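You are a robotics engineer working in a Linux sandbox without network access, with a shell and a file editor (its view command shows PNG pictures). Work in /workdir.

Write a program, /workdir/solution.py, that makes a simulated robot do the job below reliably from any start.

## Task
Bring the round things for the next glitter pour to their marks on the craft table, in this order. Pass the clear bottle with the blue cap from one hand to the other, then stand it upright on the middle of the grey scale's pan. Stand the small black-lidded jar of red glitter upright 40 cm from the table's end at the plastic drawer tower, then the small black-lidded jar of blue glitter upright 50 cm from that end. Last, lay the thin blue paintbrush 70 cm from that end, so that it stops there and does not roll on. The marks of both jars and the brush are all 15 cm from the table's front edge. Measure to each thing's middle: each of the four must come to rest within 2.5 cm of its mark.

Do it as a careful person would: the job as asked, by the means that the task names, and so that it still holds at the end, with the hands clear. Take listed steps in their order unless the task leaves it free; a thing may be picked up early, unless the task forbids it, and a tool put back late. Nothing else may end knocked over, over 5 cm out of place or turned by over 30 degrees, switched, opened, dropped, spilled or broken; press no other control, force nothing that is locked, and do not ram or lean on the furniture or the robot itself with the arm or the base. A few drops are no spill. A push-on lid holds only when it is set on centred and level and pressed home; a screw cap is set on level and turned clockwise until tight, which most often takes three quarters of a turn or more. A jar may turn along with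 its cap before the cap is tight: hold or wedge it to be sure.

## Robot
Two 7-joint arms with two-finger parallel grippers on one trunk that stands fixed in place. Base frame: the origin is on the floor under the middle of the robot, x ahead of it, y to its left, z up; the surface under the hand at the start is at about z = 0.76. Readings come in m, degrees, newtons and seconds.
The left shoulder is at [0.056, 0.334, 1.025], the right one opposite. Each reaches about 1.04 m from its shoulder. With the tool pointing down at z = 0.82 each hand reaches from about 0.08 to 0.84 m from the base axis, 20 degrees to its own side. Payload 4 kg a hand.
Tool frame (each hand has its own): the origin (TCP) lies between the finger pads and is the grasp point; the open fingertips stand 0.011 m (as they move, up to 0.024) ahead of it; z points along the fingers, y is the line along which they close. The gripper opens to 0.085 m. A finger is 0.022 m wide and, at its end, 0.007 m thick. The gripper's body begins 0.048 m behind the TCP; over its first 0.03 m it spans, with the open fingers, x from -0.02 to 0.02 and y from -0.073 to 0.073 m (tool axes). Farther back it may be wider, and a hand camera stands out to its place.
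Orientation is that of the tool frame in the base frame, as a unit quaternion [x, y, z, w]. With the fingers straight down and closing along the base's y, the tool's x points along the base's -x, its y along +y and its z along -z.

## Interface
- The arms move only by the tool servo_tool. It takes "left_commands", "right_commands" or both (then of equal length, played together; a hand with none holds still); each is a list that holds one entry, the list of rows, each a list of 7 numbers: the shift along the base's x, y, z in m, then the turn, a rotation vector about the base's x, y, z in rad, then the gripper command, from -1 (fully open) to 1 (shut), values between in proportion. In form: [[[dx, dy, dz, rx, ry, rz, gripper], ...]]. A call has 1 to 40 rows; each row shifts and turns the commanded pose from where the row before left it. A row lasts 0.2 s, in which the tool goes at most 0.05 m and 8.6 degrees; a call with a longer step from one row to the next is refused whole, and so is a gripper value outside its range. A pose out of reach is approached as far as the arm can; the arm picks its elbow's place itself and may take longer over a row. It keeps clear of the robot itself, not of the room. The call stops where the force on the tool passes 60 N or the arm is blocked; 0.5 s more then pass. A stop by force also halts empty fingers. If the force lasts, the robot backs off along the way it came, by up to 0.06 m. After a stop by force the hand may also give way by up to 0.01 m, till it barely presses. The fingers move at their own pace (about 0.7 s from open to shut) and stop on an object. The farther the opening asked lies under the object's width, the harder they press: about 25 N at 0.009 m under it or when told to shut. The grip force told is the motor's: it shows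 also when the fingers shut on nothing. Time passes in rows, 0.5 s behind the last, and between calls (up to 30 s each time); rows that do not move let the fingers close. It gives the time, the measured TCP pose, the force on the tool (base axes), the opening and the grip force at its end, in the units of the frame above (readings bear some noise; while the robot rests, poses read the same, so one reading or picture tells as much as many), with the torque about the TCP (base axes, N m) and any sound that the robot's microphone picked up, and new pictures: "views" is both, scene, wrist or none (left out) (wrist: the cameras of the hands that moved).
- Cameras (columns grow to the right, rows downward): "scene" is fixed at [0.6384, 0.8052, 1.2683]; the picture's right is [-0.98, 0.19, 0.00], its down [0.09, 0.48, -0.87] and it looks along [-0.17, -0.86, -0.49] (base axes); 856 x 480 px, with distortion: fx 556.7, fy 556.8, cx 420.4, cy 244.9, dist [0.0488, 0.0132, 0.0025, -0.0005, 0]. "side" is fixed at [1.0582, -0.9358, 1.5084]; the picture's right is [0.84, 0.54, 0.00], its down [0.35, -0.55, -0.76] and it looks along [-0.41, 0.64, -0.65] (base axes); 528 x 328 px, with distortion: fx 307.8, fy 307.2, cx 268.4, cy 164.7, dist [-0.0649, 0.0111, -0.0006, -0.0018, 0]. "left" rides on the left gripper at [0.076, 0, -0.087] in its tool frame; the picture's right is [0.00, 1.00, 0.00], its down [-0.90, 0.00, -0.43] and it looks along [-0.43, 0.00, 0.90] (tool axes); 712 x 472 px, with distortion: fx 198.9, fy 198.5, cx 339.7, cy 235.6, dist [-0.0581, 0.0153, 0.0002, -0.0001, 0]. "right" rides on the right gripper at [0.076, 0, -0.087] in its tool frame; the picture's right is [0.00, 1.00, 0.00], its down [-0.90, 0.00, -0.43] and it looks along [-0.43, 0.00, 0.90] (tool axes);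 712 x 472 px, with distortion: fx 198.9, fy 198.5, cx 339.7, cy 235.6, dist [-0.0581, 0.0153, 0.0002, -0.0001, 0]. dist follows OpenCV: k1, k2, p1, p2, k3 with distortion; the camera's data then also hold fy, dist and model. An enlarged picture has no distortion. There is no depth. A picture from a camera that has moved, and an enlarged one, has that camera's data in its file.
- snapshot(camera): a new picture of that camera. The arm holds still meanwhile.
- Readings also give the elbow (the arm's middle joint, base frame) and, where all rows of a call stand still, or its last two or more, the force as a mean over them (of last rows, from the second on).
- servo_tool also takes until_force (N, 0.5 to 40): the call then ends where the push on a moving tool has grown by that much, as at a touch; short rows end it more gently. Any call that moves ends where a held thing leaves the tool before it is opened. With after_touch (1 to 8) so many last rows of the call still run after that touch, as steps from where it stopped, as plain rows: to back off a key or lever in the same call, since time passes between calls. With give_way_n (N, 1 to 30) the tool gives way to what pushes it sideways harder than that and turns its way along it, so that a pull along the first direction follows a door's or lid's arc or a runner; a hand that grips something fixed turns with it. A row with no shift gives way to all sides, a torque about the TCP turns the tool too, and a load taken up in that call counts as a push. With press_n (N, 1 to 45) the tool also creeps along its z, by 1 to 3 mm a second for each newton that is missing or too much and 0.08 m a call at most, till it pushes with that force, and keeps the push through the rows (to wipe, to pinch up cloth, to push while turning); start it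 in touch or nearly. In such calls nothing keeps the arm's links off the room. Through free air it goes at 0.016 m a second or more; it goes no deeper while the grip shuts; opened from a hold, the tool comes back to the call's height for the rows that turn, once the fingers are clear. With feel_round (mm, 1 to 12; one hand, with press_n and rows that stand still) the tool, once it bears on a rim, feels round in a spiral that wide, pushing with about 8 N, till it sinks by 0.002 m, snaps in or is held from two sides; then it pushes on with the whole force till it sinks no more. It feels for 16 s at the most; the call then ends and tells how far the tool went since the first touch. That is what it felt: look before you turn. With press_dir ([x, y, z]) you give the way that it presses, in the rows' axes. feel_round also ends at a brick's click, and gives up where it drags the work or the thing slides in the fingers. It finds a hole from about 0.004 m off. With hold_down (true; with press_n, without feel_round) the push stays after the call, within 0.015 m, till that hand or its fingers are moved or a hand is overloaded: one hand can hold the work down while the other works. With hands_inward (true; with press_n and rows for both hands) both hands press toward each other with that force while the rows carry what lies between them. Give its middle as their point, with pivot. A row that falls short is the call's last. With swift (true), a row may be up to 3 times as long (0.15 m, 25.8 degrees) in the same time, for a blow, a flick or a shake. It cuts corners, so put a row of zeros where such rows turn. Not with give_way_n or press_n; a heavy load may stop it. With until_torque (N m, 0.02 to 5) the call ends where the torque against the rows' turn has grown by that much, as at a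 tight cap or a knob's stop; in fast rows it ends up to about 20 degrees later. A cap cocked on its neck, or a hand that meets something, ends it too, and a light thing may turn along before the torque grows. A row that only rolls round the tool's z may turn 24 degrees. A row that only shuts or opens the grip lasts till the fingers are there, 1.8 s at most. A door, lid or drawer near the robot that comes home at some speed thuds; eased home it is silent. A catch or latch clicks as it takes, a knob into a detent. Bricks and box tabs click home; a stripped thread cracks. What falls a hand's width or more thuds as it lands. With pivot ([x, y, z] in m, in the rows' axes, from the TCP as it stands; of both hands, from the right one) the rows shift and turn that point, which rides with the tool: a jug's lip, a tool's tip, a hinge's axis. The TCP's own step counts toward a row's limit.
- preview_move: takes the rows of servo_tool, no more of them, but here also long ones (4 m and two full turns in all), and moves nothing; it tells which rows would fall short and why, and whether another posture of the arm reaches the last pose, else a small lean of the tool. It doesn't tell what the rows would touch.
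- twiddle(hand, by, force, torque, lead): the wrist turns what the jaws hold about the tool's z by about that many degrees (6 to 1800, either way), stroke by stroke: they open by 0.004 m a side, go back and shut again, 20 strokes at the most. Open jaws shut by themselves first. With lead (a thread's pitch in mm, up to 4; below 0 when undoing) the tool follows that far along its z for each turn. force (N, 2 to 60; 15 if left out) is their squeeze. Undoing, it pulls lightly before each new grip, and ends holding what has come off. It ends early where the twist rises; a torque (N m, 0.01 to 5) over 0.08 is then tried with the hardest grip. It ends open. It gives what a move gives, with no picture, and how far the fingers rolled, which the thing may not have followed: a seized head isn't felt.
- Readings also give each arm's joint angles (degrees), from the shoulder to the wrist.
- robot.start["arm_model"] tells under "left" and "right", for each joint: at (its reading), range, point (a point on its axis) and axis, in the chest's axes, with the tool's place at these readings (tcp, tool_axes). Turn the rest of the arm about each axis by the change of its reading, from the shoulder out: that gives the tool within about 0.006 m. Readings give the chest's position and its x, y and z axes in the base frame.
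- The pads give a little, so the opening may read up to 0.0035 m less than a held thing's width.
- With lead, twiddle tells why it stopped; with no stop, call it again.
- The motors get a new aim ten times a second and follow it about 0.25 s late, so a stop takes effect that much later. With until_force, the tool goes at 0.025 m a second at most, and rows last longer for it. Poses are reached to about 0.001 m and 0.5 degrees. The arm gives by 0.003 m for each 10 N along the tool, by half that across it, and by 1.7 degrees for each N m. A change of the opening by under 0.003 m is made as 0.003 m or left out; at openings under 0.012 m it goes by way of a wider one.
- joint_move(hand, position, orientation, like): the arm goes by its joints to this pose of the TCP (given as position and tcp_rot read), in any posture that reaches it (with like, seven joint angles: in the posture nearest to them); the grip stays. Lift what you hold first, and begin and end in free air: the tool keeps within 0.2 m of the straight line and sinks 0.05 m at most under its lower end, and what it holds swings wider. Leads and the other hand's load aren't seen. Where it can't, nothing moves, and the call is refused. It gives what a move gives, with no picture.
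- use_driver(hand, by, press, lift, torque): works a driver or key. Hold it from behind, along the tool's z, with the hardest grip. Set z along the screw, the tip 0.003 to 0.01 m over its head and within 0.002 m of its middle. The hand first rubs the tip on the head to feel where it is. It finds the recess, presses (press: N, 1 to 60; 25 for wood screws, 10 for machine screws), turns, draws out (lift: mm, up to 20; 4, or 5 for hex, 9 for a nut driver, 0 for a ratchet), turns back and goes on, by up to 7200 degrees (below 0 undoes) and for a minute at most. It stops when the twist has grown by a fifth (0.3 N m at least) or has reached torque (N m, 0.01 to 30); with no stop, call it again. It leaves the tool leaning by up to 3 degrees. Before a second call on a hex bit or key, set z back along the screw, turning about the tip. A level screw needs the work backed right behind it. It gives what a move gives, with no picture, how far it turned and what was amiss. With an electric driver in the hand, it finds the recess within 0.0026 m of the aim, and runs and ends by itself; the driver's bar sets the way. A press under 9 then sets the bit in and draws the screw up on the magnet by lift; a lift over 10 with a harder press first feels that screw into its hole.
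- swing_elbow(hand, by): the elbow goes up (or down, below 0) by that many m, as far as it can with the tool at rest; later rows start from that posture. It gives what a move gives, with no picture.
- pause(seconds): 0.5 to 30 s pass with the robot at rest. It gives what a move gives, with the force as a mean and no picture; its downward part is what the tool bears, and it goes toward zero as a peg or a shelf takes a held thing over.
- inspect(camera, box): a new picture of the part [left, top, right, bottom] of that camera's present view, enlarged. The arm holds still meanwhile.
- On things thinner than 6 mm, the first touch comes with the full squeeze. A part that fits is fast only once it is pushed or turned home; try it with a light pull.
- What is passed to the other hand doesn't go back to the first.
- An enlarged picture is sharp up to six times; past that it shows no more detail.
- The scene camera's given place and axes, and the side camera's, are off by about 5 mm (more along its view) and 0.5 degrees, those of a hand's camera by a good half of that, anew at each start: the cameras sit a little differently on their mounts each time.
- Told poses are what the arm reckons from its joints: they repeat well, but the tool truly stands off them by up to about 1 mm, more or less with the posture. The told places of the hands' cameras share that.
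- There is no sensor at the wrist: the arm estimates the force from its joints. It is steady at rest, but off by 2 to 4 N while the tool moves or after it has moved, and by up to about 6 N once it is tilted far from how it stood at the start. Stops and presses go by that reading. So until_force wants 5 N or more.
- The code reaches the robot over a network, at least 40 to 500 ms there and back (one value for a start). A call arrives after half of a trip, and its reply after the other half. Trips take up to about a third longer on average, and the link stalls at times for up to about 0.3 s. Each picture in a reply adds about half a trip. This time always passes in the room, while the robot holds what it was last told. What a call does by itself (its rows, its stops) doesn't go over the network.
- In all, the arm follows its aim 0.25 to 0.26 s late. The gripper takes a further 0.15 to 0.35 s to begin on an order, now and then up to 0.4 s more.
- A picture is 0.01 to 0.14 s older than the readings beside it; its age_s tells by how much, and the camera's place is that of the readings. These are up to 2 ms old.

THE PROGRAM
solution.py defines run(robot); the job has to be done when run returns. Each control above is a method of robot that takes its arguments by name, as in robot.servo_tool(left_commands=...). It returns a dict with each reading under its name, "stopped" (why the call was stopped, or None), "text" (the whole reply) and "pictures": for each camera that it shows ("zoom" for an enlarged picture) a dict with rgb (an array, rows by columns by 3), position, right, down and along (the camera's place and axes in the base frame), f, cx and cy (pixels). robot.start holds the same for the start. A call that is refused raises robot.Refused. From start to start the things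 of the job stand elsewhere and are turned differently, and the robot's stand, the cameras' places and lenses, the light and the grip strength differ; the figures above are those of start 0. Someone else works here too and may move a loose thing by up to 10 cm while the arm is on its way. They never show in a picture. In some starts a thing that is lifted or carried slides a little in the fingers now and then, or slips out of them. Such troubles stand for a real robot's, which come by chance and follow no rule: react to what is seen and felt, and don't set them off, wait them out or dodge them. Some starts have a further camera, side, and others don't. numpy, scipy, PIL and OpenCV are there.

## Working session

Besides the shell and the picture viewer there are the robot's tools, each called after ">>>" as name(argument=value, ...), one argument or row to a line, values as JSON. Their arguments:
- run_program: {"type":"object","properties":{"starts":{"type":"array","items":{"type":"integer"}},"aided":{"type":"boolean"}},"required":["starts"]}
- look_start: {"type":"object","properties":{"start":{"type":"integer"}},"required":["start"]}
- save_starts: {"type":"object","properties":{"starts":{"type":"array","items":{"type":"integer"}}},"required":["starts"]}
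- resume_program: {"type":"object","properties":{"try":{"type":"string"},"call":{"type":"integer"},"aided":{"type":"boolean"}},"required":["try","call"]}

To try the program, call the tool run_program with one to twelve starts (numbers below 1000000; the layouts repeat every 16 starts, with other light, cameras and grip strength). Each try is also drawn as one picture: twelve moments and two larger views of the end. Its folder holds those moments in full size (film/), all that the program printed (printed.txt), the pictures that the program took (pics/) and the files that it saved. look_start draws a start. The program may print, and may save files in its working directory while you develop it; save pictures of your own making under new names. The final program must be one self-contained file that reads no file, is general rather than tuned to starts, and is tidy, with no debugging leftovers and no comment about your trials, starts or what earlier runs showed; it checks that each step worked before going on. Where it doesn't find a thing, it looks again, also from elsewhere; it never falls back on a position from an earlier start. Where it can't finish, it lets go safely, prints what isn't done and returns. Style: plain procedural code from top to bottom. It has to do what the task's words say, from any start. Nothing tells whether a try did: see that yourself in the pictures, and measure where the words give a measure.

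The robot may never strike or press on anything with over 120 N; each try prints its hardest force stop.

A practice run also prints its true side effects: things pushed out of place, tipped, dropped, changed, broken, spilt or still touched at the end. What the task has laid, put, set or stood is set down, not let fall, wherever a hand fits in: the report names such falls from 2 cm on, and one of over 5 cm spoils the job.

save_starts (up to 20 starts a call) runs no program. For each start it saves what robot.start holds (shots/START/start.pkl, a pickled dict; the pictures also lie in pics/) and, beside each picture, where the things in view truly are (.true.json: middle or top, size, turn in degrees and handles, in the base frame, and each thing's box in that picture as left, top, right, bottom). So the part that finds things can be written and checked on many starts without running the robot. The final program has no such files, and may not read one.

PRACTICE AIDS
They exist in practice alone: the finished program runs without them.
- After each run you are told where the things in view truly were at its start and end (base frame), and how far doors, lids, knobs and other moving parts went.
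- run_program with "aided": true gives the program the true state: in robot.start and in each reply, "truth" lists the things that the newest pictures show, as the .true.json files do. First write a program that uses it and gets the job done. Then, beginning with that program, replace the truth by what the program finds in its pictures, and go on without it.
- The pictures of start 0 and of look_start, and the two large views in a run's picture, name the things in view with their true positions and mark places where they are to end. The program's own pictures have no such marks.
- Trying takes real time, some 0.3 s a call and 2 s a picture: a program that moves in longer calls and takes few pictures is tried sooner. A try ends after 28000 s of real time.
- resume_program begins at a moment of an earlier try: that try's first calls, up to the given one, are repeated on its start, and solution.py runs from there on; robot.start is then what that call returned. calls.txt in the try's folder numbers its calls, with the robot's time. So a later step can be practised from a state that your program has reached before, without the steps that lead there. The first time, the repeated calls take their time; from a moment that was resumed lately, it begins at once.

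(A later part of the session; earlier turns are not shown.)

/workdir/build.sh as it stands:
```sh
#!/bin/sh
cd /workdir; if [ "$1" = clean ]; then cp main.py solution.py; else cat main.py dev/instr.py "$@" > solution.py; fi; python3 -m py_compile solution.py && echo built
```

```bash
cd /workdir && sed -n 400,900p main.py
```

```text
    turn = distance(old, new) + np.degrees(np.linalg.norm(lean))
    count = int(max(distance(start, goal) / step, turn / 8)) + 1
    rows = []
    for share in np.arange(1, count + 1) / count:
        turned = Rotation.from_rotvec(lean * (1 - share)) * tool_rotation(*old + share * (new - old))
        rows.append([*(goal - start) / count, *(turned * rotation.inv()).as_rotvec()])
        rotation = turned
    play(job, hand, rows, **options)
    return (not job["now"]["stopped"] and distance(position_of(job, hand), goal) < 0.008
            and np.degrees((rotation_of(job, hand) * rotation.inv()).magnitude()) < 5)


def move(job, hand, *goal, **options):
    if not try_move(job, hand, *goal, **options):
        raise Setback(f"the {hand} hand has stopped short: {job['now']['stopped'] or 'out of reach'}")


def rise(job, hand, z=CLEAR_HEIGHT):
    if position_of(job, hand)[2] < z - 0.01:
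        try_move(job, hand, z=z)
    if position_of(job, hand)[2] < z - 0.04:
        raise Setback(f"the {hand} hand cannot rise")


def lookout_aim(hand, xy):
    """Fingers down, with the camera on the robot's side of them, where it looks out over the table."""
    return np.clip(heading_of(reach_to(hand, xy)) - 160 * SIDES[hand], -180, 180), 90


def downward_posture(hand, xy, heading):
    """Rough joint angles with the elbow up and the fingers down, from which the wrist has room to roll."""
    swing = -SIDES[hand] * heading_of(reach_to(hand, xy))
    return [swing - 20, 40, -30, 90, 20, 70, -SIDES[hand] * heading - swing - 15]


def park(job, hand, sideways=False):
    """Takes the hand up and to its own side, with the arm set for work from above or from the side."""
    xy = np.array([0.47, 0.36 * SIDES[hand]])
    aim = (-75, 20) if sideways else lookout_aim(hand, xy)
    rise(job, hand)
    here = within_easy_reach(hand, position_of(job, hand)[:2])
    if distance(position_of(job, hand), [*here, LOOKOUT_HEIGHT]) > 0.02:
        try_move(job, hand, here, LOOKOUT_HEIGHT)
    usual = downward_posture(hand, here, aim_of(job, hand)[0])
    as_usual = np.abs(np.subtract(job["now"][hand + "_joint angles"], usual)).max() < 55
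    if sideways or not (as_usual and try_move(job, hand, xy, LOOKOUT_HEIGHT, aim)):
        like = SIDEWAYS_POSTURE if sideways else downward_posture(hand, xy, aim[0])
        job["now"] = job["robot"].joint_move(hand=hand, position=[*xy.tolist(), LOOKOUT_HEIGHT],
                                             orientation=tool_rotation(*aim).as_quat().tolist(),
                                             like=[float(angle) for angle in like])
        move(job, hand, xy, LOOKOUT_HEIGHT, aim)


def look_from(job, hand, xy):
    xy = within_easy_reach(hand, xy)
    move(job, hand, xy, LOOKOUT_HEIGHT, lookout_aim(hand, xy))
    return look(job, hand)


def lookouts(job, hand, name, depths=(0.16, 0.26, 0.06)):
    """Places to search from: before the spot where the thing was last, then along the table's front."""
    sweep = (0.1, 0.3, -0.1) if hand == "left" else (-0.2, 0.0, -0.4)
    places = [on_table(job, depth, job["corner"][1] - y) for depth in depths for y in sweep]
    if name in job["last seen"]:
        places.insert(0, job["last seen"][name] - [0.06, 0])
    return [np.maximum(place, [0.38, -0.45]) for place in places]


def work_area(job):
    """The middle and the half sizes of the part of the table that the hands can work on."""
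    return on_table(job, 0.25, job["corner"][1]), (0.27, 0.55)


# ---------------------------------------------------------------- handling

def grasp_aim(job, hand, thing, goal):
    """The heading and dip for a grasp from above.

    The brush is taken along its length. For a round thing the tool lies along the arm, unless a
    finger would then meet another jar, and it leans as far as the reach to the thing and its goal needs.
    """
    if thing["kind"] == "brush":
        return thing["heading"] % 180, 90
    along_arm = heading_of(reach_to(hand, thing["xy"]))

    def cost(turn):
        fingers = [thing["xy"] + 0.045 * unit(along_arm + turn + side) for side in (-90, 90)]
        crowding = max([0.05 - distance(finger, jar) for finger in fingers for jar in job["jars"]] + [0])
        return abs(turn) + 5000 * crowding

    turn = min(range(-75, 76, 15), key=cost) if thing["kind"] == "jar" else 0
    reach = max(np.linalg.norm(reach_to(hand, xy)) for xy in (thing["xy"], goal))
    return along_arm + turn, np.interp(reach, [0.62, 0.85], [84, 55])


def sight(job, hand, name, centre, half):
    kind = name.split()[-1]
    thing = SIGHTS[kind](job, look(job, hand), centre, half)
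    if thing is None:
        raise Setback("it is not to be seen under the hand")
    job["last seen"][name] = thing["xy"]
    return dict(thing, kind=kind)


def search(job, hand, name):
    """Finds the bottle or the brush, and notes the jars that are in view from there."""
    for place in lookouts(job, hand, name):
        pic = look_from(job, hand, place)
        job["jars"] += find_lids(pic, *work_area(job))
        thing = SIGHTS[name](job, pic, *work_area(job))
        if thing:
            return dict(thing, kind=name)
    raise Setback("it is nowhere to be seen")


def search_jar(job, name):
    """Finds a jar by the colour of its label, and notes where the other jars stand."""
    for place in lookouts(job, "left", name):
        pic = look_from(job, "left", place)
        lids = sorted(find_lids(pic, *work_area(job)), key=lambda lid: distance(lid, place))
        for lid in lids:
            if label_colour(job, "left", pic, lid) == name.split()[0]:
                job["jars"] = [other for other in job["jars"] + lids if distance(other, lid) > 0.03]
                return {"xy": lid, "foot": TABLE, "kind": "jar"}
    raise Setback("it is nowhere to be seen")


def grip(job, hand, width, rest):
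    """Shuts the hand on a thing of that width, whose foot is on the table with the tool at height `rest`."""
    set_opening(job, hand, 0)
    found = job["now"][hand + "_width"]
    if abs(found - width) > 0.005:
        raise Setback(f"the {hand} hand has shut to {found * 1000:.0f} mm instead of {width * 1000:.0f} mm")
    job["loads"][hand] = {"width": found, "rest": rest}


def pick_up(job, hand, name, thing, goal):
    """Comes down on a thing in stages, with a look at each, and lifts it just clear of what it stands on."""
    grasp = GRASPS[thing["kind"]]
    heights = grasp["heights"]
    set_opening(job, hand, grasp["opening"])
    move(job, hand, within_easy_reach(hand, thing["xy"]), CLEAR_HEIGHT + 0.02, grasp_aim(job, hand, thing, goal))
    move(job, hand, thing["xy"], CLEAR_HEIGHT)
    stage = 0
    for _ in range(12):
        last = stage == len(heights) - 1
        aimed_at, z = thing["xy"], thing["foot"] + heights[stage]
        caution = {"until_force": 10} if last else {}
        move(job, hand, aimed_at, z, grasp_aim(job, hand, thing, goal), 0.025, **caution)
        thing = sight(job, hand, name, aimed_at, 0.13)
        shift = distance(thing["xy"], aimed_at)
        if last and shift < 0.006:
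            grip(job, hand, grasp["width"], TABLE + heights[-1])
            move(job, hand, z=z + grasp["lift"], step=0.012)
            return
        if stage > 0 and shift > 0.006:
            stage = 0
            rise(job, hand, thing["foot"] + heights[0])
        elif shift < 0.02:
            stage += 1
    raise Setback("it does not keep still")


def carry(job, hand, name, goal, heading):
    """Carries the load level and upright to the goal, turning it to that heading."""
    try:
        move(job, hand, goal, aim=(heading, aim_of(job, hand)[1]), step=0.025)
    finally:
        job["last seen"][name] = position_of(job, hand)[:2]


def carry_round_jars(job, hand, name, goal, heading, room):
    for corner in route(job, position_of(job, hand)[:2], goal, room):
        carry(job, hand, name, corner, heading)


def set_down(job, hand, support=0.0):
    """Lowers the load till it stands on something, which is expected `support` above the table."""
    rest = job["loads"][hand]["rest"]
    for force in (6, 10):
        try_move(job, hand, z=rest - 0.015, step=0.005, until_force=force)
        if position_of(job, hand)[2] < rest + support + 0.004:
            break


def release(job, hand):
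    """Opens the fingers and draws them off what lies between them."""
    job["loads"].pop(hand, None)
    position, (heading, dip) = position_of(job, hand), aim_of(job, hand)
    if dip < 35:
        set_opening(job, hand, FULL_OPENING)
        move(job, hand, position[:2] - 0.07 * unit(heading), position[2] + 0.03, step=0.02)
    else:
        set_opening(job, hand, job["now"][hand + "_width"] + 0.03)
        move(job, hand, z=position[2] + 0.06, step=0.02)


def confirm(job, name, thing):
    error = distance(thing["xy"], mark_of(job, name))
    if error > job["tolerance"]:
        raise Setback(f"it has come to rest {error * 1000:.0f} mm from its mark")
    print(f"The {name} is {error * 1000:.0f} mm from its mark.")


def let_go(job):
    """Puts down whatever the hands hold and takes them up, clear of everything."""
    for hand in ("right", "left"):
        try:
            if hand in job["loads"]:
                set_down(job, hand)
        except (Setback, job["robot"].Refused) as setback:
            print(f"While putting it down, {setback}.")
        try:
            if position_of(job, hand)[2] < CLEAR_HEIGHT - 0.02:
                release(job, hand)
                rise(job, hand)
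        except (Setback, job["robot"].Refused) as setback:
            print(f"While drawing back, {setback}.")


# ---------------------------------------------------------------- steps

def calibrate(job, hand):
    """Finds the error of a hand camera's told place, with the fingers before a pale part of the table."""
    job["mount errors"][hand] = np.zeros(3)
    set_opening(job, hand, FULL_OPENING)
    for y in (0.36, 0.28, 0.2):
        pic = look_from(job, hand, np.array([0.47, y * SIDES[hand]]))
        error = mount_error(pic, position_of(job, hand), rotation_of(job, hand), job["now"][hand + "_width"])
        if error is not None:
            job["mount errors"][hand] = error
            return


def measure_table(job):
    """Finds the table's front corner at the tower, which stands at its left end."""
    for place in ([0.46, 0.54], [0.46, 0.44], [0.42, 0.64], [0.56, 0.48], [0.46, 0.32]):
        move(job, "left", place, LOOKOUT_HEIGHT, (50, 90))
        pic = look(job, "left")
        front, end = find_edge(pic, 180), find_edge(pic, 90)
        if front and end and abs(front[1] - end[1] - 90) < 5:
            along = unit(front[1] + 90)
            job["corner"], job["inward"] = front[0] + along * ((end[0] - front[0]) @ along), front[1] - 180
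            return
    raise Setback("its corner is not to be seen")


def note_scale(job, pic, centre, half):
    found = find_scale(pic, centre, half)
    if found:
        job["pan"], job["scale heading"] = found
    return bool(found)


def survey(job, name):
    """Calibrates the cameras and measures the table, then finds the scale and measures it from above."""
    for hand in SIDES:
        park(job, hand)
        calibrate(job, hand)
    measure_table(job)
    for place in lookouts(job, "left", name, (0.24, 0.14)):
        pic = look_from(job, "left", place)
        job["jars"] += find_lids(pic, *work_area(job))
        if note_scale(job, pic, on_table(job, 0.35, job["corner"][1] - place[1] - 0.1), 0.22):
            move(job, "left", within_easy_reach("left", job["pan"] - [0.1, 0]), CLEAR_HEIGHT + 0.04, (-130, 90))
            if note_scale(job, look(job, "left"), job["pan"], 0.06):
                return
    raise Setback("the scale is nowhere to be seen")


def hand_over(job):
    """The right hand holds the bottle by its cap; the left takes it round its body."""
    heading, dip, height = -75, 20, 0.055
    cap = position_of(job, "right")
    xy, z = cap[:2], cap[2] - GRASPS["bottle"]["heights"][-1] + height
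    set_opening(job, "left", FULL_OPENING)
    move(job, "left", xy - 0.14 * unit(heading), z + 0.08, (heading, dip))
    move(job, "left", xy - 0.09 * unit(heading), z)
    move(job, "left", xy, z, step=0.02)
    grip(job, "left", 2 * BOTTLE_RADIUS - 0.001, TABLE + height)
    job["passed"] = True
    release(job, "right")
    move(job, "right", xy - [0, 0.15], CLEAR_HEIGHT + 0.04)


def keep_bottle_up(job):
    """Sees by its cap how the bottle sits in the side grip, and holds its foot clear of the scale's height."""
    position = position_of(job, "left")
    heights = position[2] + np.arange(0.125, 0.035, -0.001)
    likeness = cap_likeness(front_view(look(job, "left"), position[:2], 0.008, heights)).mean(1)
    cap = ndimage.binary_opening(likeness > 0.5, np.ones(8))
    if not cap.any():
        raise Setback("it no longer stands upright in the left hand")
    foot = heights[cap.argmax()] - BOTTLE_HEIGHT
    job["loads"]["left"]["rest"] = position[2] - foot + TABLE
    if foot < TABLE + GRASPS["bottle"]["lift"] - 0.004:
        move(job, "left", z=job["loads"]["left"]["rest"] + GRASPS["bottle"]["lift"], step=0.012)


def bring_bottle(job, name):
    """Passes the bottle from right to left and stands it on the scale; once passed, only the left hand takes it."""
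    room = BOTTLE_RADIUS + JAR_RADIUS + 0.025
    sideways = not job["passed"]
    park(job, "right")
    park(job, "left", sideways)
    if sideways:
        meeting = on_table(job, 0.13, 0.66)
        pick_up(job, "right", name, search(job, "right", name), meeting)
        carry_round_jars(job, "right", name, meeting, 105, room)
        hand_over(job)
    else:
        pick_up(job, "left", name, search(job, "left", name), job["pan"])

    if not on_scale(job, position_of(job, "left")[:2]):
        scale = find_scale(look_from(job, "right", on_table(job, 0.16, 0.88)), job["pan"], 0.13)
        if scale and distance(scale[0], job["pan"]) > 0.03:
            job["pan"], job["scale heading"] = scale
        way = unit(job["scale heading"])
        carry_round_jars(job, "left", name, job["pan"] - 0.2 * way, -55, room)
        for short, heading in ((0.14, -38), (0.08, -22)):
            if sideways:
                keep_bottle_up(job)
            carry(job, "left", name, job["pan"] - short * way, heading)
    carry(job, "left", name, job["pan"], 0)
    set_down(job, "left", SCALE_HEIGHT)
    release(job, "left")

    rise(job, "left", TABLE + SCALE_HEIGHT + BOTTLE_HEIGHT + 0.04)
    move(job, "left", job["pan"] - [0.1, 0], CLEAR_HEIGHT, (0, 50))
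    if not note_scale(job, look(job, "left"), job["pan"], 0.06):
        raise Setback("the scale is not to be seen under it")
    confirm(job, name, sight(job, "left", name, job["pan"], 0.13))


def bring_jar(job, name):
    park(job, "right")
    park(job, "left")
    mark = mark_of(job, name)
    pick_up(job, "left", name, search_jar(job, name), mark)
    carry_round_jars(job, "left", name, mark, -30, 2 * JAR_RADIUS + 0.04)
    set_down(job, "left")
    release(job, "left")
    rise(job, "left", TABLE + GRASPS["jar"]["heights"][0])
    confirm(job, name, sight(job, "left", name, mark, 0.13))


def bring_brush(job, name):
    """Lays the brush along the table, where it has room beside the jars, and sees that it has stopped."""
    park(job, "left")
    park(job, "right")
    mark = mark_of(job, name)
    pick_up(job, "right", name, search(job, "right", name), mark)
    carry(job, "right", name, mark, job["inward"] + 90)
    set_down(job, "right")
    release(job, "right")
    rise(job, "right", TABLE + GRASPS["brush"]["heights"][0])
    job["now"] = job["robot"].pause(seconds=2)
    confirm(job, name, sight(job, "right", name, mark, 0.13))


STEPS = {"bottle": bring_bottle, "red jar": bring_jar, "blue jar": bring_jar, "brush": bring_brush}


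def check_marks(job, _):
    """Looks at all the marks once more; what is not seen at its mark is waiting to be brought again."""
    park(job, "right")
    park(job, "left")
    job["jars"], missing = [], list(STEPS)
    for place in (on_table(job, 0.2, 0.52), on_table(job, 0.28, 0.45), on_table(job, 0.15, 0.65)):
        pic = look_from(job, "left", place)
        things = {name: SIGHTS[name.split()[-1]](job, pic, mark_of(job, name), 0.05) for name in missing}
        missing = [name for name, thing in things.items()
                   if not thing or distance(thing["xy"], mark_of(job, name)) > FINAL_TOLERANCE]
        if not missing:
            break
    park(job, "left")
    job["waiting"] = missing


def attempt(job, step, name):
    """Runs a step, beginning it again after a setback; tells whether it has worked."""
    for number in range(ATTEMPTS):
        job["tolerance"] = PLACING_TOLERANCE if number < ATTEMPTS // 2 else FINAL_TOLERANCE
        try:
            step(job, name)
            return True
        except (Setback, job["robot"].Refused) as setback:
            print(f"Setback with the {name}: {setback}.")
            let_go(job)
    return False


def run(robot):
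    job = {"robot": robot, "now": robot.start, "grip": {"left": -1.0, "right": -1.0}, "loads": {},
           "mount errors": {}, "jars": [], "last seen": {}, "passed": False, "waiting": list(STEPS)}
    if attempt(job, survey, "table"):
        for _ in range(3):
            while job["waiting"] and attempt(job, STEPS[job["waiting"][0]], job["waiting"][0]):
                job["waiting"].pop(0)
            if job["waiting"]:
                break
            checked = attempt(job, check_marks, "last look")
            if not job["waiting"]:
                print("All four things are at their marks." if checked else "Not done: the last look at the marks.")
                return
    print("Not done: " + ", ".join(job["waiting"]) + ".")
```

```bash
cd /workdir && ./build.sh && ls runs
```

```text
built
002_start0
003_start0
004_start1
004_start2
004_start3
004_start4
004_start5
004_start6
005_start3
006_start10
006_start11
006_start12
006_start13
006_start14
006_start15
006_start7
006_start8
006_start9
007_start16
008_start19
008_start23
008_start25
008_start28
008_start30
008_start31
009_start18
009_start35
009_start39
009_start41
009_start46
009_start55
```

>>> run_program(
  starts=[48,49,52,53,54,56],
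)

```text
start 48: the program ran to its end; ended at 256 s after 137 calls; force stops 0; side effects: none; picture: runs/010_start48/film.png
truly, at the start (base frame, m): resin bottle middle [0.6, -0.115, 0.834], turned -18.0 degrees; kitchen scale pan top [0.763, 0.27, 0.778], turned -90.0 degrees; red glitter jar middle [0.62, 0.08, 0.784], turned -90.0 degrees; table front strip top [0.49, -0.2, 0.76], turned -90.0 degrees; blue glitter jar middle [0.62, -0.03, 0.784], turned -90.0 degrees; art brush middle [0.506, -0.267, 0.765], turned -90.0 degrees; lid middle [0.6, -0.115, 0.903], turned -18.0 degrees; lid middle [0.62, -0.03, 0.806], turned -90.0 degrees; lid middle [0.62, 0.08, 0.806], turned -90.0 degrees; lid middle [0.57, 0.39, 0.806], turned -90.0 degrees; resin l letter middle [0.719, -0.074, 0.766], turned -90.0 degrees; silver glitter jar middle [0.57, 0.39, 0.784], turned -90.0 degrees; letter mould right edge middle [0.744, -0.068, 0.765], turned to 0.0 degrees (shut 0.0, open 80.0); kitchen scale tare button middle [0.659, 0.215, 0.779], slid to -0.0 (shut 0.0, open 0.002); charm mould left edge middle [0.745, -0.168, 0.762], turned to 0.0 degrees (shut 0.0, open 80.0); letter mould middle [0.745, 0.0, 0.765], turned -90.0 degrees
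truly, at the end (base frame, m): resin bottle middle [0.763, 0.269, 0.852], turned 140.0 degrees; kitchen scale pan top [0.763, 0.27, 0.778], turned -90.0 degrees; red glitter jar middle [0.51, 0.3, 0.784], turned -95.0 degrees; table front strip top [0.49, -0.2, 0.76], turned -90.0 degrees; blue glitter jar middle [0.511, 0.201, 0.784], turned -85.0 degrees; art brush middle [0.509, -0.002, 0.765], turned -90.0 degrees; lid middle [0.51, 0.3, 0.806], turned -95.0 degrees; lid middle [0.57, 0.39, 0.806], turned -90.0 degrees; lid middle [0.511, 0.201, 0.806], turned -85.0 degrees; silver glitter jar middle [0.57, 0.39, 0.784], turned -90.0 degrees; lid middle [0.763, 0.269, 0.921], turned 140.0 degrees; stir stick middle [0.484, 0.532, 0.761], turned -94.0 degrees; stir stick middle [0.516, 0.54, 0.761], turned -89.0 degrees; stir stick middle [0.548, 0.532, 0.761], turned -92.0 degrees; mixing cup middle [0.7, 0.45, 0.803], turned -90.0 degrees; stir stick middle [0.58, 0.54, 0.761], turned -87.0 degrees
truly, parts that move: letter mould right edge turns from 0 (shut) to 80 (open) degrees: 0 at the start, 0 to 0 on the way, 0 at the end; kitchen scale tare button slides from 0 (shut) to 2 (open) mm: -0 at the start, -0 to -0 on the way, -0 at the end; charm mould left edge turns from 0 (shut) to 80 (open) degrees: 0 at the start, 0 to 0 on the way, 0 at the end; timer dial turns from 0 (shut) to 355 (open) degrees: 0 at the start, 0 to 0 on the way, 0 at the end; letter mould left edge turns from 0 (shut) to 80 (open) degrees: 0 at the start, 0 to 0 on the way, 0 at the end; charm mould right edge turns from 0 (shut) to 80 (open) degrees: -0 at the start, -0 to -0 on the way, -0 at the end
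The bottle is 2 mm from its mark.
The red jar is 1 mm from its mark.
The blue jar is 3 mm from its mark.
The brush is 2 mm from its mark.
All four things are at their marks.

start 49: the program ran to its end; ended at 213 s after 135 calls; force stops 0; side effects: none; picture: runs/010_start49/film.png
truly, at the start (base frame, m): resin bottle middle [0.491, -0.306, 0.834], turned -145.0 degrees; kitchen scale pan top [0.713, 0.32, 0.778], turned -90.0 degrees; red glitter jar middle [0.57, 0.13, 0.784], turned -90.0 degrees; table front strip top [0.44, -0.15, 0.76], turned -90.0 degrees; blue glitter jar middle [0.57, 0.02, 0.784], turned -90.0 degrees; art brush middle [0.42, -0.228, 0.765], turned -90.0 degrees; lid middle [0.491, -0.306, 0.903], turned -145.0 degrees; lid middle [0.57, 0.13, 0.806], turned -90.0 degrees; kitchen scale tare button middle [0.609, 0.265, 0.779], slid to -0.0 (shut 0.0, open 0.002); lid middle [0.52, 0.44, 0.806], turned -90.0 degrees; lid middle [0.57, 0.02, 0.806], turned -90.0 degrees; silver glitter jar middle [0.52, 0.44, 0.784], turned -90.0 degrees; kitchen scale middle [0.695, 0.32, 0.769], turned -90.0 degrees; letter mould left edge middle [0.693, 0.116, 0.765], turned to 0.0 degrees (shut 0.0, open 80.0); mixing cup middle [0.65, 0.5, 0.803], turned -90.0 degrees; resin l letter middle [0.669, -0.023, 0.766], turned -90.0 degrees
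truly, at the end (base frame, m): resin bottle middle [0.713, 0.319, 0.852], turned 30.0 degrees; kitchen scale pan top [0.713, 0.32, 0.778], turned -90.0 degrees; red glitter jar middle [0.46, 0.356, 0.784], turned -99.0 degrees; table front strip top [0.44, -0.15, 0.76], turned -90.0 degrees; blue glitter jar middle [0.459, 0.254, 0.784], turned -89.0 degrees; art brush middle [0.462, 0.051, 0.765], turned -90.0 degrees; lid middle [0.46, 0.356, 0.806], turned -99.0 degrees; lid middle [0.52, 0.44, 0.806], turned -90.0 degrees; lid middle [0.459, 0.254, 0.806], turned -89.0 degrees; lid middle [0.713, 0.319, 0.921], turned 30.0 degrees; silver glitter jar middle [0.52, 0.44, 0.784], turned -90.0 degrees; kitchen scale tare button middle [0.609, 0.265, 0.779], slid to -0.0 (shut 0.0, open 0.002); mixing cup middle [0.65, 0.5, 0.803], turned -90.0 degrees; coaster mould middle [0.65, -0.435, 0.768], turned -90.0 degrees; kitchen scale middle [0.695, 0.32, 0.769], turned -90.0 degrees; stir stick middle [0.498, 0.582, 0.761], turned -92.0 degrees
truly, parts that move: kitchen scale tare button slides from 0 (shut) to 2 (open) mm: -0 at the start, -0 to -0 on the way, -0 at the end; letter mould left edge turns from 0 (shut) to 80 (open) degrees: 0 at the start, 0 to 0 on the way, 0 at the end; timer dial turns from 0 (shut) to 355 (open) degrees: 0 at the start, 0 to 0 on the way, 0 at the end; letter mould right edge turns from 0 (shut) to 80 (open) degrees: 0 at the start, 0 to 0 on the way, 0 at the end; charm mould right edge turns from 0 (shut) to 80 (open) degrees: -0 at the start, -0 to -0 on the way, -0 at the end; charm mould left edge turns from 0 (shut) to 80 (open) degrees: 0 at the start, 0 to 0 on the way, 0 at the end
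The bottle is 2 mm from its mark.
The red jar is 3 mm from its mark.
The blue jar is 1 mm from its mark.
The brush is 0 mm from its mark.
All four things are at their marks.

start 52: the program ran to its end; ended at 235 s after 137 calls; force stops 0; side effects: none; picture: runs/010_start52/film.png
truly, at the start (base frame, m): resin bottle middle [0.406, -0.238, 0.834], turned -59.0 degrees; kitchen scale pan top [0.713, 0.22, 0.778], turned -90.0 degrees; red glitter jar middle [0.57, 0.03, 0.784], turned -90.0 degrees; table front strip top [0.44, -0.25, 0.76], turned -90.0 degrees; blue glitter jar middle [0.57, -0.08, 0.784], turned -90.0 degrees; art brush middle [0.498, -0.312, 0.765], turned -90.0 degrees; lid middle [0.406, -0.238, 0.903], turned -59.0 degrees; kitchen scale tare button middle [0.609, 0.165, 0.779], slid to -0.0 (shut 0.0, open 0.002); lid middle [0.52, 0.34, 0.806], turned -90.0 degrees; lid middle [0.57, 0.03, 0.806], turned -90.0 degrees; lid middle [0.57, -0.08, 0.806], turned -90.0 degrees; silver glitter jar middle [0.52, 0.34, 0.784], turned -90.0 degrees; kitchen scale middle [0.695, 0.22, 0.769], turned -90.0 degrees; charm mould left edge middle [0.695, -0.218, 0.762], turned to 0.0 degrees (shut 0.0, open 80.0); resin l letter middle [0.669, -0.123, 0.766], turned -90.0 degrees; charm mould middle [0.695, -0.28, 0.764], turned -90.0 degrees
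truly, at the end (base frame, m): resin bottle middle [0.708, 0.219, 0.852], turned 106.0 degrees; kitchen scale pan top [0.713, 0.22, 0.778], turned -90.0 degrees; red glitter jar middle [0.46, 0.25, 0.784], turned -89.0 degrees; table front strip top [0.44, -0.25, 0.76], turned -90.0 degrees; blue glitter jar middle [0.46, 0.149, 0.784], turned -81.0 degrees; art brush middle [0.458, -0.052, 0.765], turned -91.0 degrees; lid middle [0.52, 0.34, 0.806], turned -90.0 degrees; lid middle [0.46, 0.25, 0.806], turned -89.0 degrees; silver glitter jar middle [0.52, 0.34, 0.784], turned -90.0 degrees; lid middle [0.708, 0.219, 0.921], turned 106.0 degrees; mixing cup middle [0.65, 0.4, 0.803], turned -90.0 degrees; stir stick middle [0.498, 0.482, 0.761], turned -92.0 degrees; lid middle [0.46, 0.149, 0.806], turned -81.0 degrees; stir stick middle [0.434, 0.482, 0.761], turned -94.0 degrees; stir stick middle [0.466, 0.49, 0.761], turned -89.0 degrees; stir stick middle [0.53, 0.49, 0.761], turned -87.0 degrees
truly, parts that move: kitchen scale tare button slides from 0 (shut) to 2 (open) mm: -0 at the start, -0 to -0 on the way, -0 at the end; charm mould left edge turns from 0 (shut) to 80 (open) degrees: 0 at the start, 0 to 0 on the way, 0 at the end; charm mould right edge turns from 0 (shut) to 80 (open) degrees: -0 at the start, -0 to -0 on the way, -0 at the end; timer dial turns from 0 (shut) to 355 (open) degrees: 0 at the start, 0 to 0 on the way, 0 at the end; letter mould left edge turns from 0 (shut) to 80 (open) degrees: 0 at the start, 0 to 0 on the way, 0 at the end; letter mould right edge turns from 0 (shut) to 80 (open) degrees: 0 at the start, 0 to 0 on the way, 0 at the end
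The bottle is 4 mm from its mark.
The red jar is 2 mm from its mark.
The blue jar is 2 mm from its mark.
The brush is 1 mm from its mark.
All four things are at their marks.

start 53: the program ran to its end; ended at 209 s after 135 calls; force stops 0; side effects: none; picture: runs/010_start53/film.png
truly, at the start (base frame, m): resin bottle middle [0.563, -0.239, 0.834], turned -75.0 degrees; kitchen scale pan top [0.713, 0.27, 0.778], turned -90.0 degrees; red glitter jar middle [0.57, 0.08, 0.784], turned -90.0 degrees; table front strip top [0.44, -0.2, 0.76], turned -90.0 degrees; blue glitter jar middle [0.57, -0.03, 0.784], turned -90.0 degrees; art brush middle [0.484, -0.275, 0.765], turned -90.0 degrees; lid middle [0.563, -0.239, 0.903], turned -75.0 degrees; lid middle [0.57, -0.03, 0.806], turned -90.0 degrees; lid middle [0.52, 0.39, 0.806], turned -90.0 degrees; kitchen scale tare button middle [0.609, 0.215, 0.779], slid to -0.0 (shut 0.0, open 0.002); silver glitter jar middle [0.52, 0.39, 0.784], turned -90.0 degrees; resin l letter middle [0.669, -0.074, 0.766], turned -90.0 degrees; lid middle [0.57, 0.08, 0.806], turned -90.0 degrees; charm mould left edge middle [0.695, -0.168, 0.762], turned to 0.0 degrees (shut 0.0, open 80.0); letter mould right edge middle [0.694, -0.068, 0.765], turned to 0.0 degrees (shut 0.0, open 80.0); charm mould middle [0.695, -0.23, 0.764], turned -90.0 degrees
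truly, at the end (base frame, m): resin bottle middle [0.712, 0.267, 0.852], turned 102.0 degrees; kitchen scale pan top [0.713, 0.27, 0.778], turned -90.0 degrees; red glitter jar middle [0.46, 0.303, 0.784], turned -94.0 degrees; table front strip top [0.44, -0.2, 0.76], turned -90.0 degrees; blue glitter jar middle [0.457, 0.204, 0.784], turned -84.0 degrees; art brush middle [0.46, 0.003, 0.765], turned -90.0 degrees; lid middle [0.46, 0.303, 0.806], turned -94.0 degrees; lid middle [0.52, 0.39, 0.806], turned -90.0 degrees; lid middle [0.712, 0.267, 0.921], turned 102.0 degrees; silver glitter jar middle [0.52, 0.39, 0.784], turned -90.0 degrees; lid middle [0.457, 0.204, 0.806], turned -84.0 degrees; mixing cup middle [0.65, 0.45, 0.803], turned -90.0 degrees; kitchen scale tare button middle [0.609, 0.215, 0.779], slid to -0.0 (shut 0.0, open 0.002); stir stick middle [0.498, 0.532, 0.761], turned -92.0 degrees; stir stick middle [0.434, 0.532, 0.761], turned -94.0 degrees; stir stick middle [0.466, 0.54, 0.761], turned -89.0 degrees
truly, parts that move: kitchen scale tare button slides from 0 (shut) to 2 (open) mm: -0 at the start, -0 to -0 on the way, -0 at the end; charm mould left edge turns from 0 (shut) to 80 (open) degrees: 0 at the start, 0 to 0 on the way, 0 at the end; letter mould right edge turns from 0 (shut) to 80 (open) degrees: 0 at the start, 0 to 0 on the way, 0 at the end; timer dial turns from 0 (shut) to 355 (open) degrees: 0 at the start, 0 to 0 on the way, 0 at the end; letter mould left edge turns from 0 (shut) to 80 (open) degrees: 0 at the start, 0 to 0 on the way, 0 at the end; charm mould right edge turns from 0 (shut) to 80 (open) degrees: -0 at the start, -0 to -0 on the way, -0 at the end
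The bottle is 5 mm from its mark.
The red jar is 1 mm from its mark.
The blue jar is 1 mm from its mark.
The brush is 1 mm from its mark.
All four things are at their marks.

start 54: the program ran to its end; ended at 209 s after 136 calls; force stops 0; side effects: none; picture: runs/010_start54/film.png
truly, at the start (base frame, m): resin bottle middle [0.604, -0.124, 0.834], turned -32.0 degrees; kitchen scale pan top [0.813, 0.27, 0.778], turned -90.0 degrees; red glitter jar middle [0.67, 0.08, 0.784], turned -90.0 degrees; table front strip top [0.54, -0.2, 0.76], turned -90.0 degrees; blue glitter jar middle [0.67, -0.03, 0.784], turned -90.0 degrees; art brush middle [0.544, -0.244, 0.765], turned -90.0 degrees; lid middle [0.604, -0.124, 0.903], turned -32.0 degrees; lid middle [0.67, -0.03, 0.806], turned -90.0 degrees; resin l letter middle [0.769, -0.074, 0.766], turned -90.0 degrees; charm mould middle [0.795, -0.23, 0.764], turned -90.0 degrees; charm mould left edge middle [0.795, -0.168, 0.762], turned to 0.0 degrees (shut 0.0, open 80.0); lid middle [0.67, 0.08, 0.806], turned -90.0 degrees; charm mould right edge middle [0.795, -0.293, 0.762], turned to -0.0 degrees (shut 0.0, open 80.0); lid middle [0.62, 0.39, 0.806], turned -90.0 degrees; round flag charm middle [0.822, -0.188, 0.765], turned -90.0 degrees; letter mould right edge middle [0.794, -0.068, 0.765], turned to 0.0 degrees (shut 0.0, open 80.0)
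truly, at the end (base frame, m): resin bottle middle [0.806, 0.269, 0.852], turned 127.0 degrees; kitchen scale pan top [0.813, 0.27, 0.778], turned -90.0 degrees; red glitter jar middle [0.558, 0.303, 0.784], turned -97.0 degrees; table front strip top [0.54, -0.2, 0.76], turned -90.0 degrees; blue glitter jar middle [0.557, 0.203, 0.784], turned -90.0 degrees; art brush middle [0.557, 0.0, 0.765], turned -90.0 degrees; lid middle [0.558, 0.303, 0.806], turned -97.0 degrees; lid middle [0.62, 0.39, 0.806], turned -90.0 degrees; lid middle [0.557, 0.203, 0.806], turned -90.0 degrees; silver glitter jar middle [0.62, 0.39, 0.784], turned -90.0 degrees; stir stick middle [0.534, 0.532, 0.761], turned -94.0 degrees; stir stick middle [0.566, 0.54, 0.761], turned -89.0 degrees; lid middle [0.806, 0.269, 0.921], turned 127.0 degrees; stir stick middle [0.598, 0.532, 0.761], turned -92.0 degrees; timer dial middle [0.465, 0.64, 0.808], turned to 0.0 degrees (shut 0.0, open 355.0); stir stick middle [0.63, 0.54, 0.761], turned -87.0 degrees
truly, parts that move: charm mould left edge turns from 0 (shut) to 80 (open) degrees: 0 at the start, 0 to 0 on the way, 0 at the end; charm mould right edge turns from 0 (shut) to 80 (open) degrees: -0 at the start, -0 to -0 on the way, -0 at the end; letter mould right edge turns from 0 (shut) to 80 (open) degrees: 0 at the start, 0 to 0 on the way, 0 at the end; timer dial turns from 0 (shut) to 355 (open) degrees: 0 at the start, 0 to 0 on the way, 0 at the end; kitchen scale tare button slides from 0 (shut) to 2 (open) mm: -0 at the start, -0 to -0 on the way, -0 at the end; letter mould left edge turns from 0 (shut) to 80 (open) degrees: 0 at the start, 0 to 0 on the way, 0 at the end
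The bottle is 5 mm from its mark.
The red jar is 1 mm from its mark.
The blue jar is 1 mm from its mark.
The brush is 1 mm from its mark.
All four things are at their marks.

start 56: the program ran to its end; ended at 213 s after 134 calls; force stops 0; side effects: none; picture: runs/010_start56/film.png
truly, at the start (base frame, m): resin bottle middle [0.444, -0.067, 0.834], turned 17.0 degrees; kitchen scale pan top [0.813, 0.27, 0.778], turned -90.0 degrees; red glitter jar middle [0.67, 0.08, 0.784], turned -90.0 degrees; table front strip top [0.54, -0.2, 0.76], turned -90.0 degrees; blue glitter jar middle [0.67, -0.03, 0.784], turned -90.0 degrees; art brush middle [0.539, -0.245, 0.765], turned -90.0 degrees; lid middle [0.444, -0.067, 0.903], turned 17.0 degrees; lid middle [0.62, 0.39, 0.806], turned -90.0 degrees; silver glitter jar middle [0.62, 0.39, 0.784], turned -90.0 degrees; lid middle [0.67, -0.03, 0.806], turned -90.0 degrees; kitchen scale tare button middle [0.709, 0.215, 0.779], slid to -0.0 (shut 0.0, open 0.002); stir stick middle [0.534, 0.532, 0.761], turned -94.0 degrees; stir stick middle [0.566, 0.54, 0.761], turned -89.0 degrees; lid middle [0.67, 0.08, 0.806], turned -90.0 degrees; stir stick middle [0.598, 0.532, 0.761], turned -92.0 degrees; mixing cup middle [0.75, 0.45, 0.803], turned -90.0 degrees
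truly, at the end (base frame, m): resin bottle middle [0.815, 0.267, 0.852], turned 163.0 degrees; kitchen scale pan top [0.813, 0.27, 0.778], turned -90.0 degrees; red glitter jar middle [0.555, 0.301, 0.784], turned -97.0 degrees; table front strip top [0.54, -0.2, 0.76], turned -90.0 degrees; blue glitter jar middle [0.553, 0.2, 0.784], turned -89.0 degrees; art brush middle [0.551, 0.0, 0.765], turned -91.0 degrees; lid middle [0.555, 0.301, 0.806], turned -97.0 degrees; lid middle [0.62, 0.39, 0.806], turned -90.0 degrees; lid middle [0.553, 0.2, 0.806], turned -89.0 degrees; silver glitter jar middle [0.62, 0.39, 0.784], turned -90.0 degrees; stir stick middle [0.534, 0.532, 0.761], turned -94.0 degrees; stir stick middle [0.566, 0.54, 0.761], turned -89.0 degrees; stir stick middle [0.598, 0.532, 0.761], turned -92.0 degrees; timer dial middle [0.465, 0.64, 0.808], turned to 0.0 degrees (shut 0.0, open 355.0); lid middle [0.815, 0.267, 0.921], turned 163.0 degrees; stir stick middle [0.63, 0.54, 0.761], turned -87.0 degrees
truly, parts that move: kitchen scale tare button slides from 0 (shut) to 2 (open) mm: -0 at the start, -0 to -0 on the way, -0 at the end; timer dial turns from 0 (shut) to 355 (open) degrees: 0 at the start, 0 to 0 on the way, 0 at the end; letter mould left edge turns from 0 (shut) to 80 (open) degrees: 0 at the start, 0 to 0 on the way, 0 at the end; charm mould left edge turns from 0 (shut) to 80 (open) degrees: 0 at the start, 0 to 0 on the way, 0 at the end; letter mould right edge turns from 0 (shut) to 80 (open) degrees: 0 at the start, 0 to 0 on the way, 0 at the end; charm mould right edge turns from 0 (shut) to 80 (open) degrees: -0 at the start, -0 to -0 on the way, -0 at the end
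The bottle is 5 mm from its mark.
The red jar is 1 mm from its mark.
The blue jar is 0 mm from its mark.
The brush is 2 mm from its mark.
All four things are at their marks.
```

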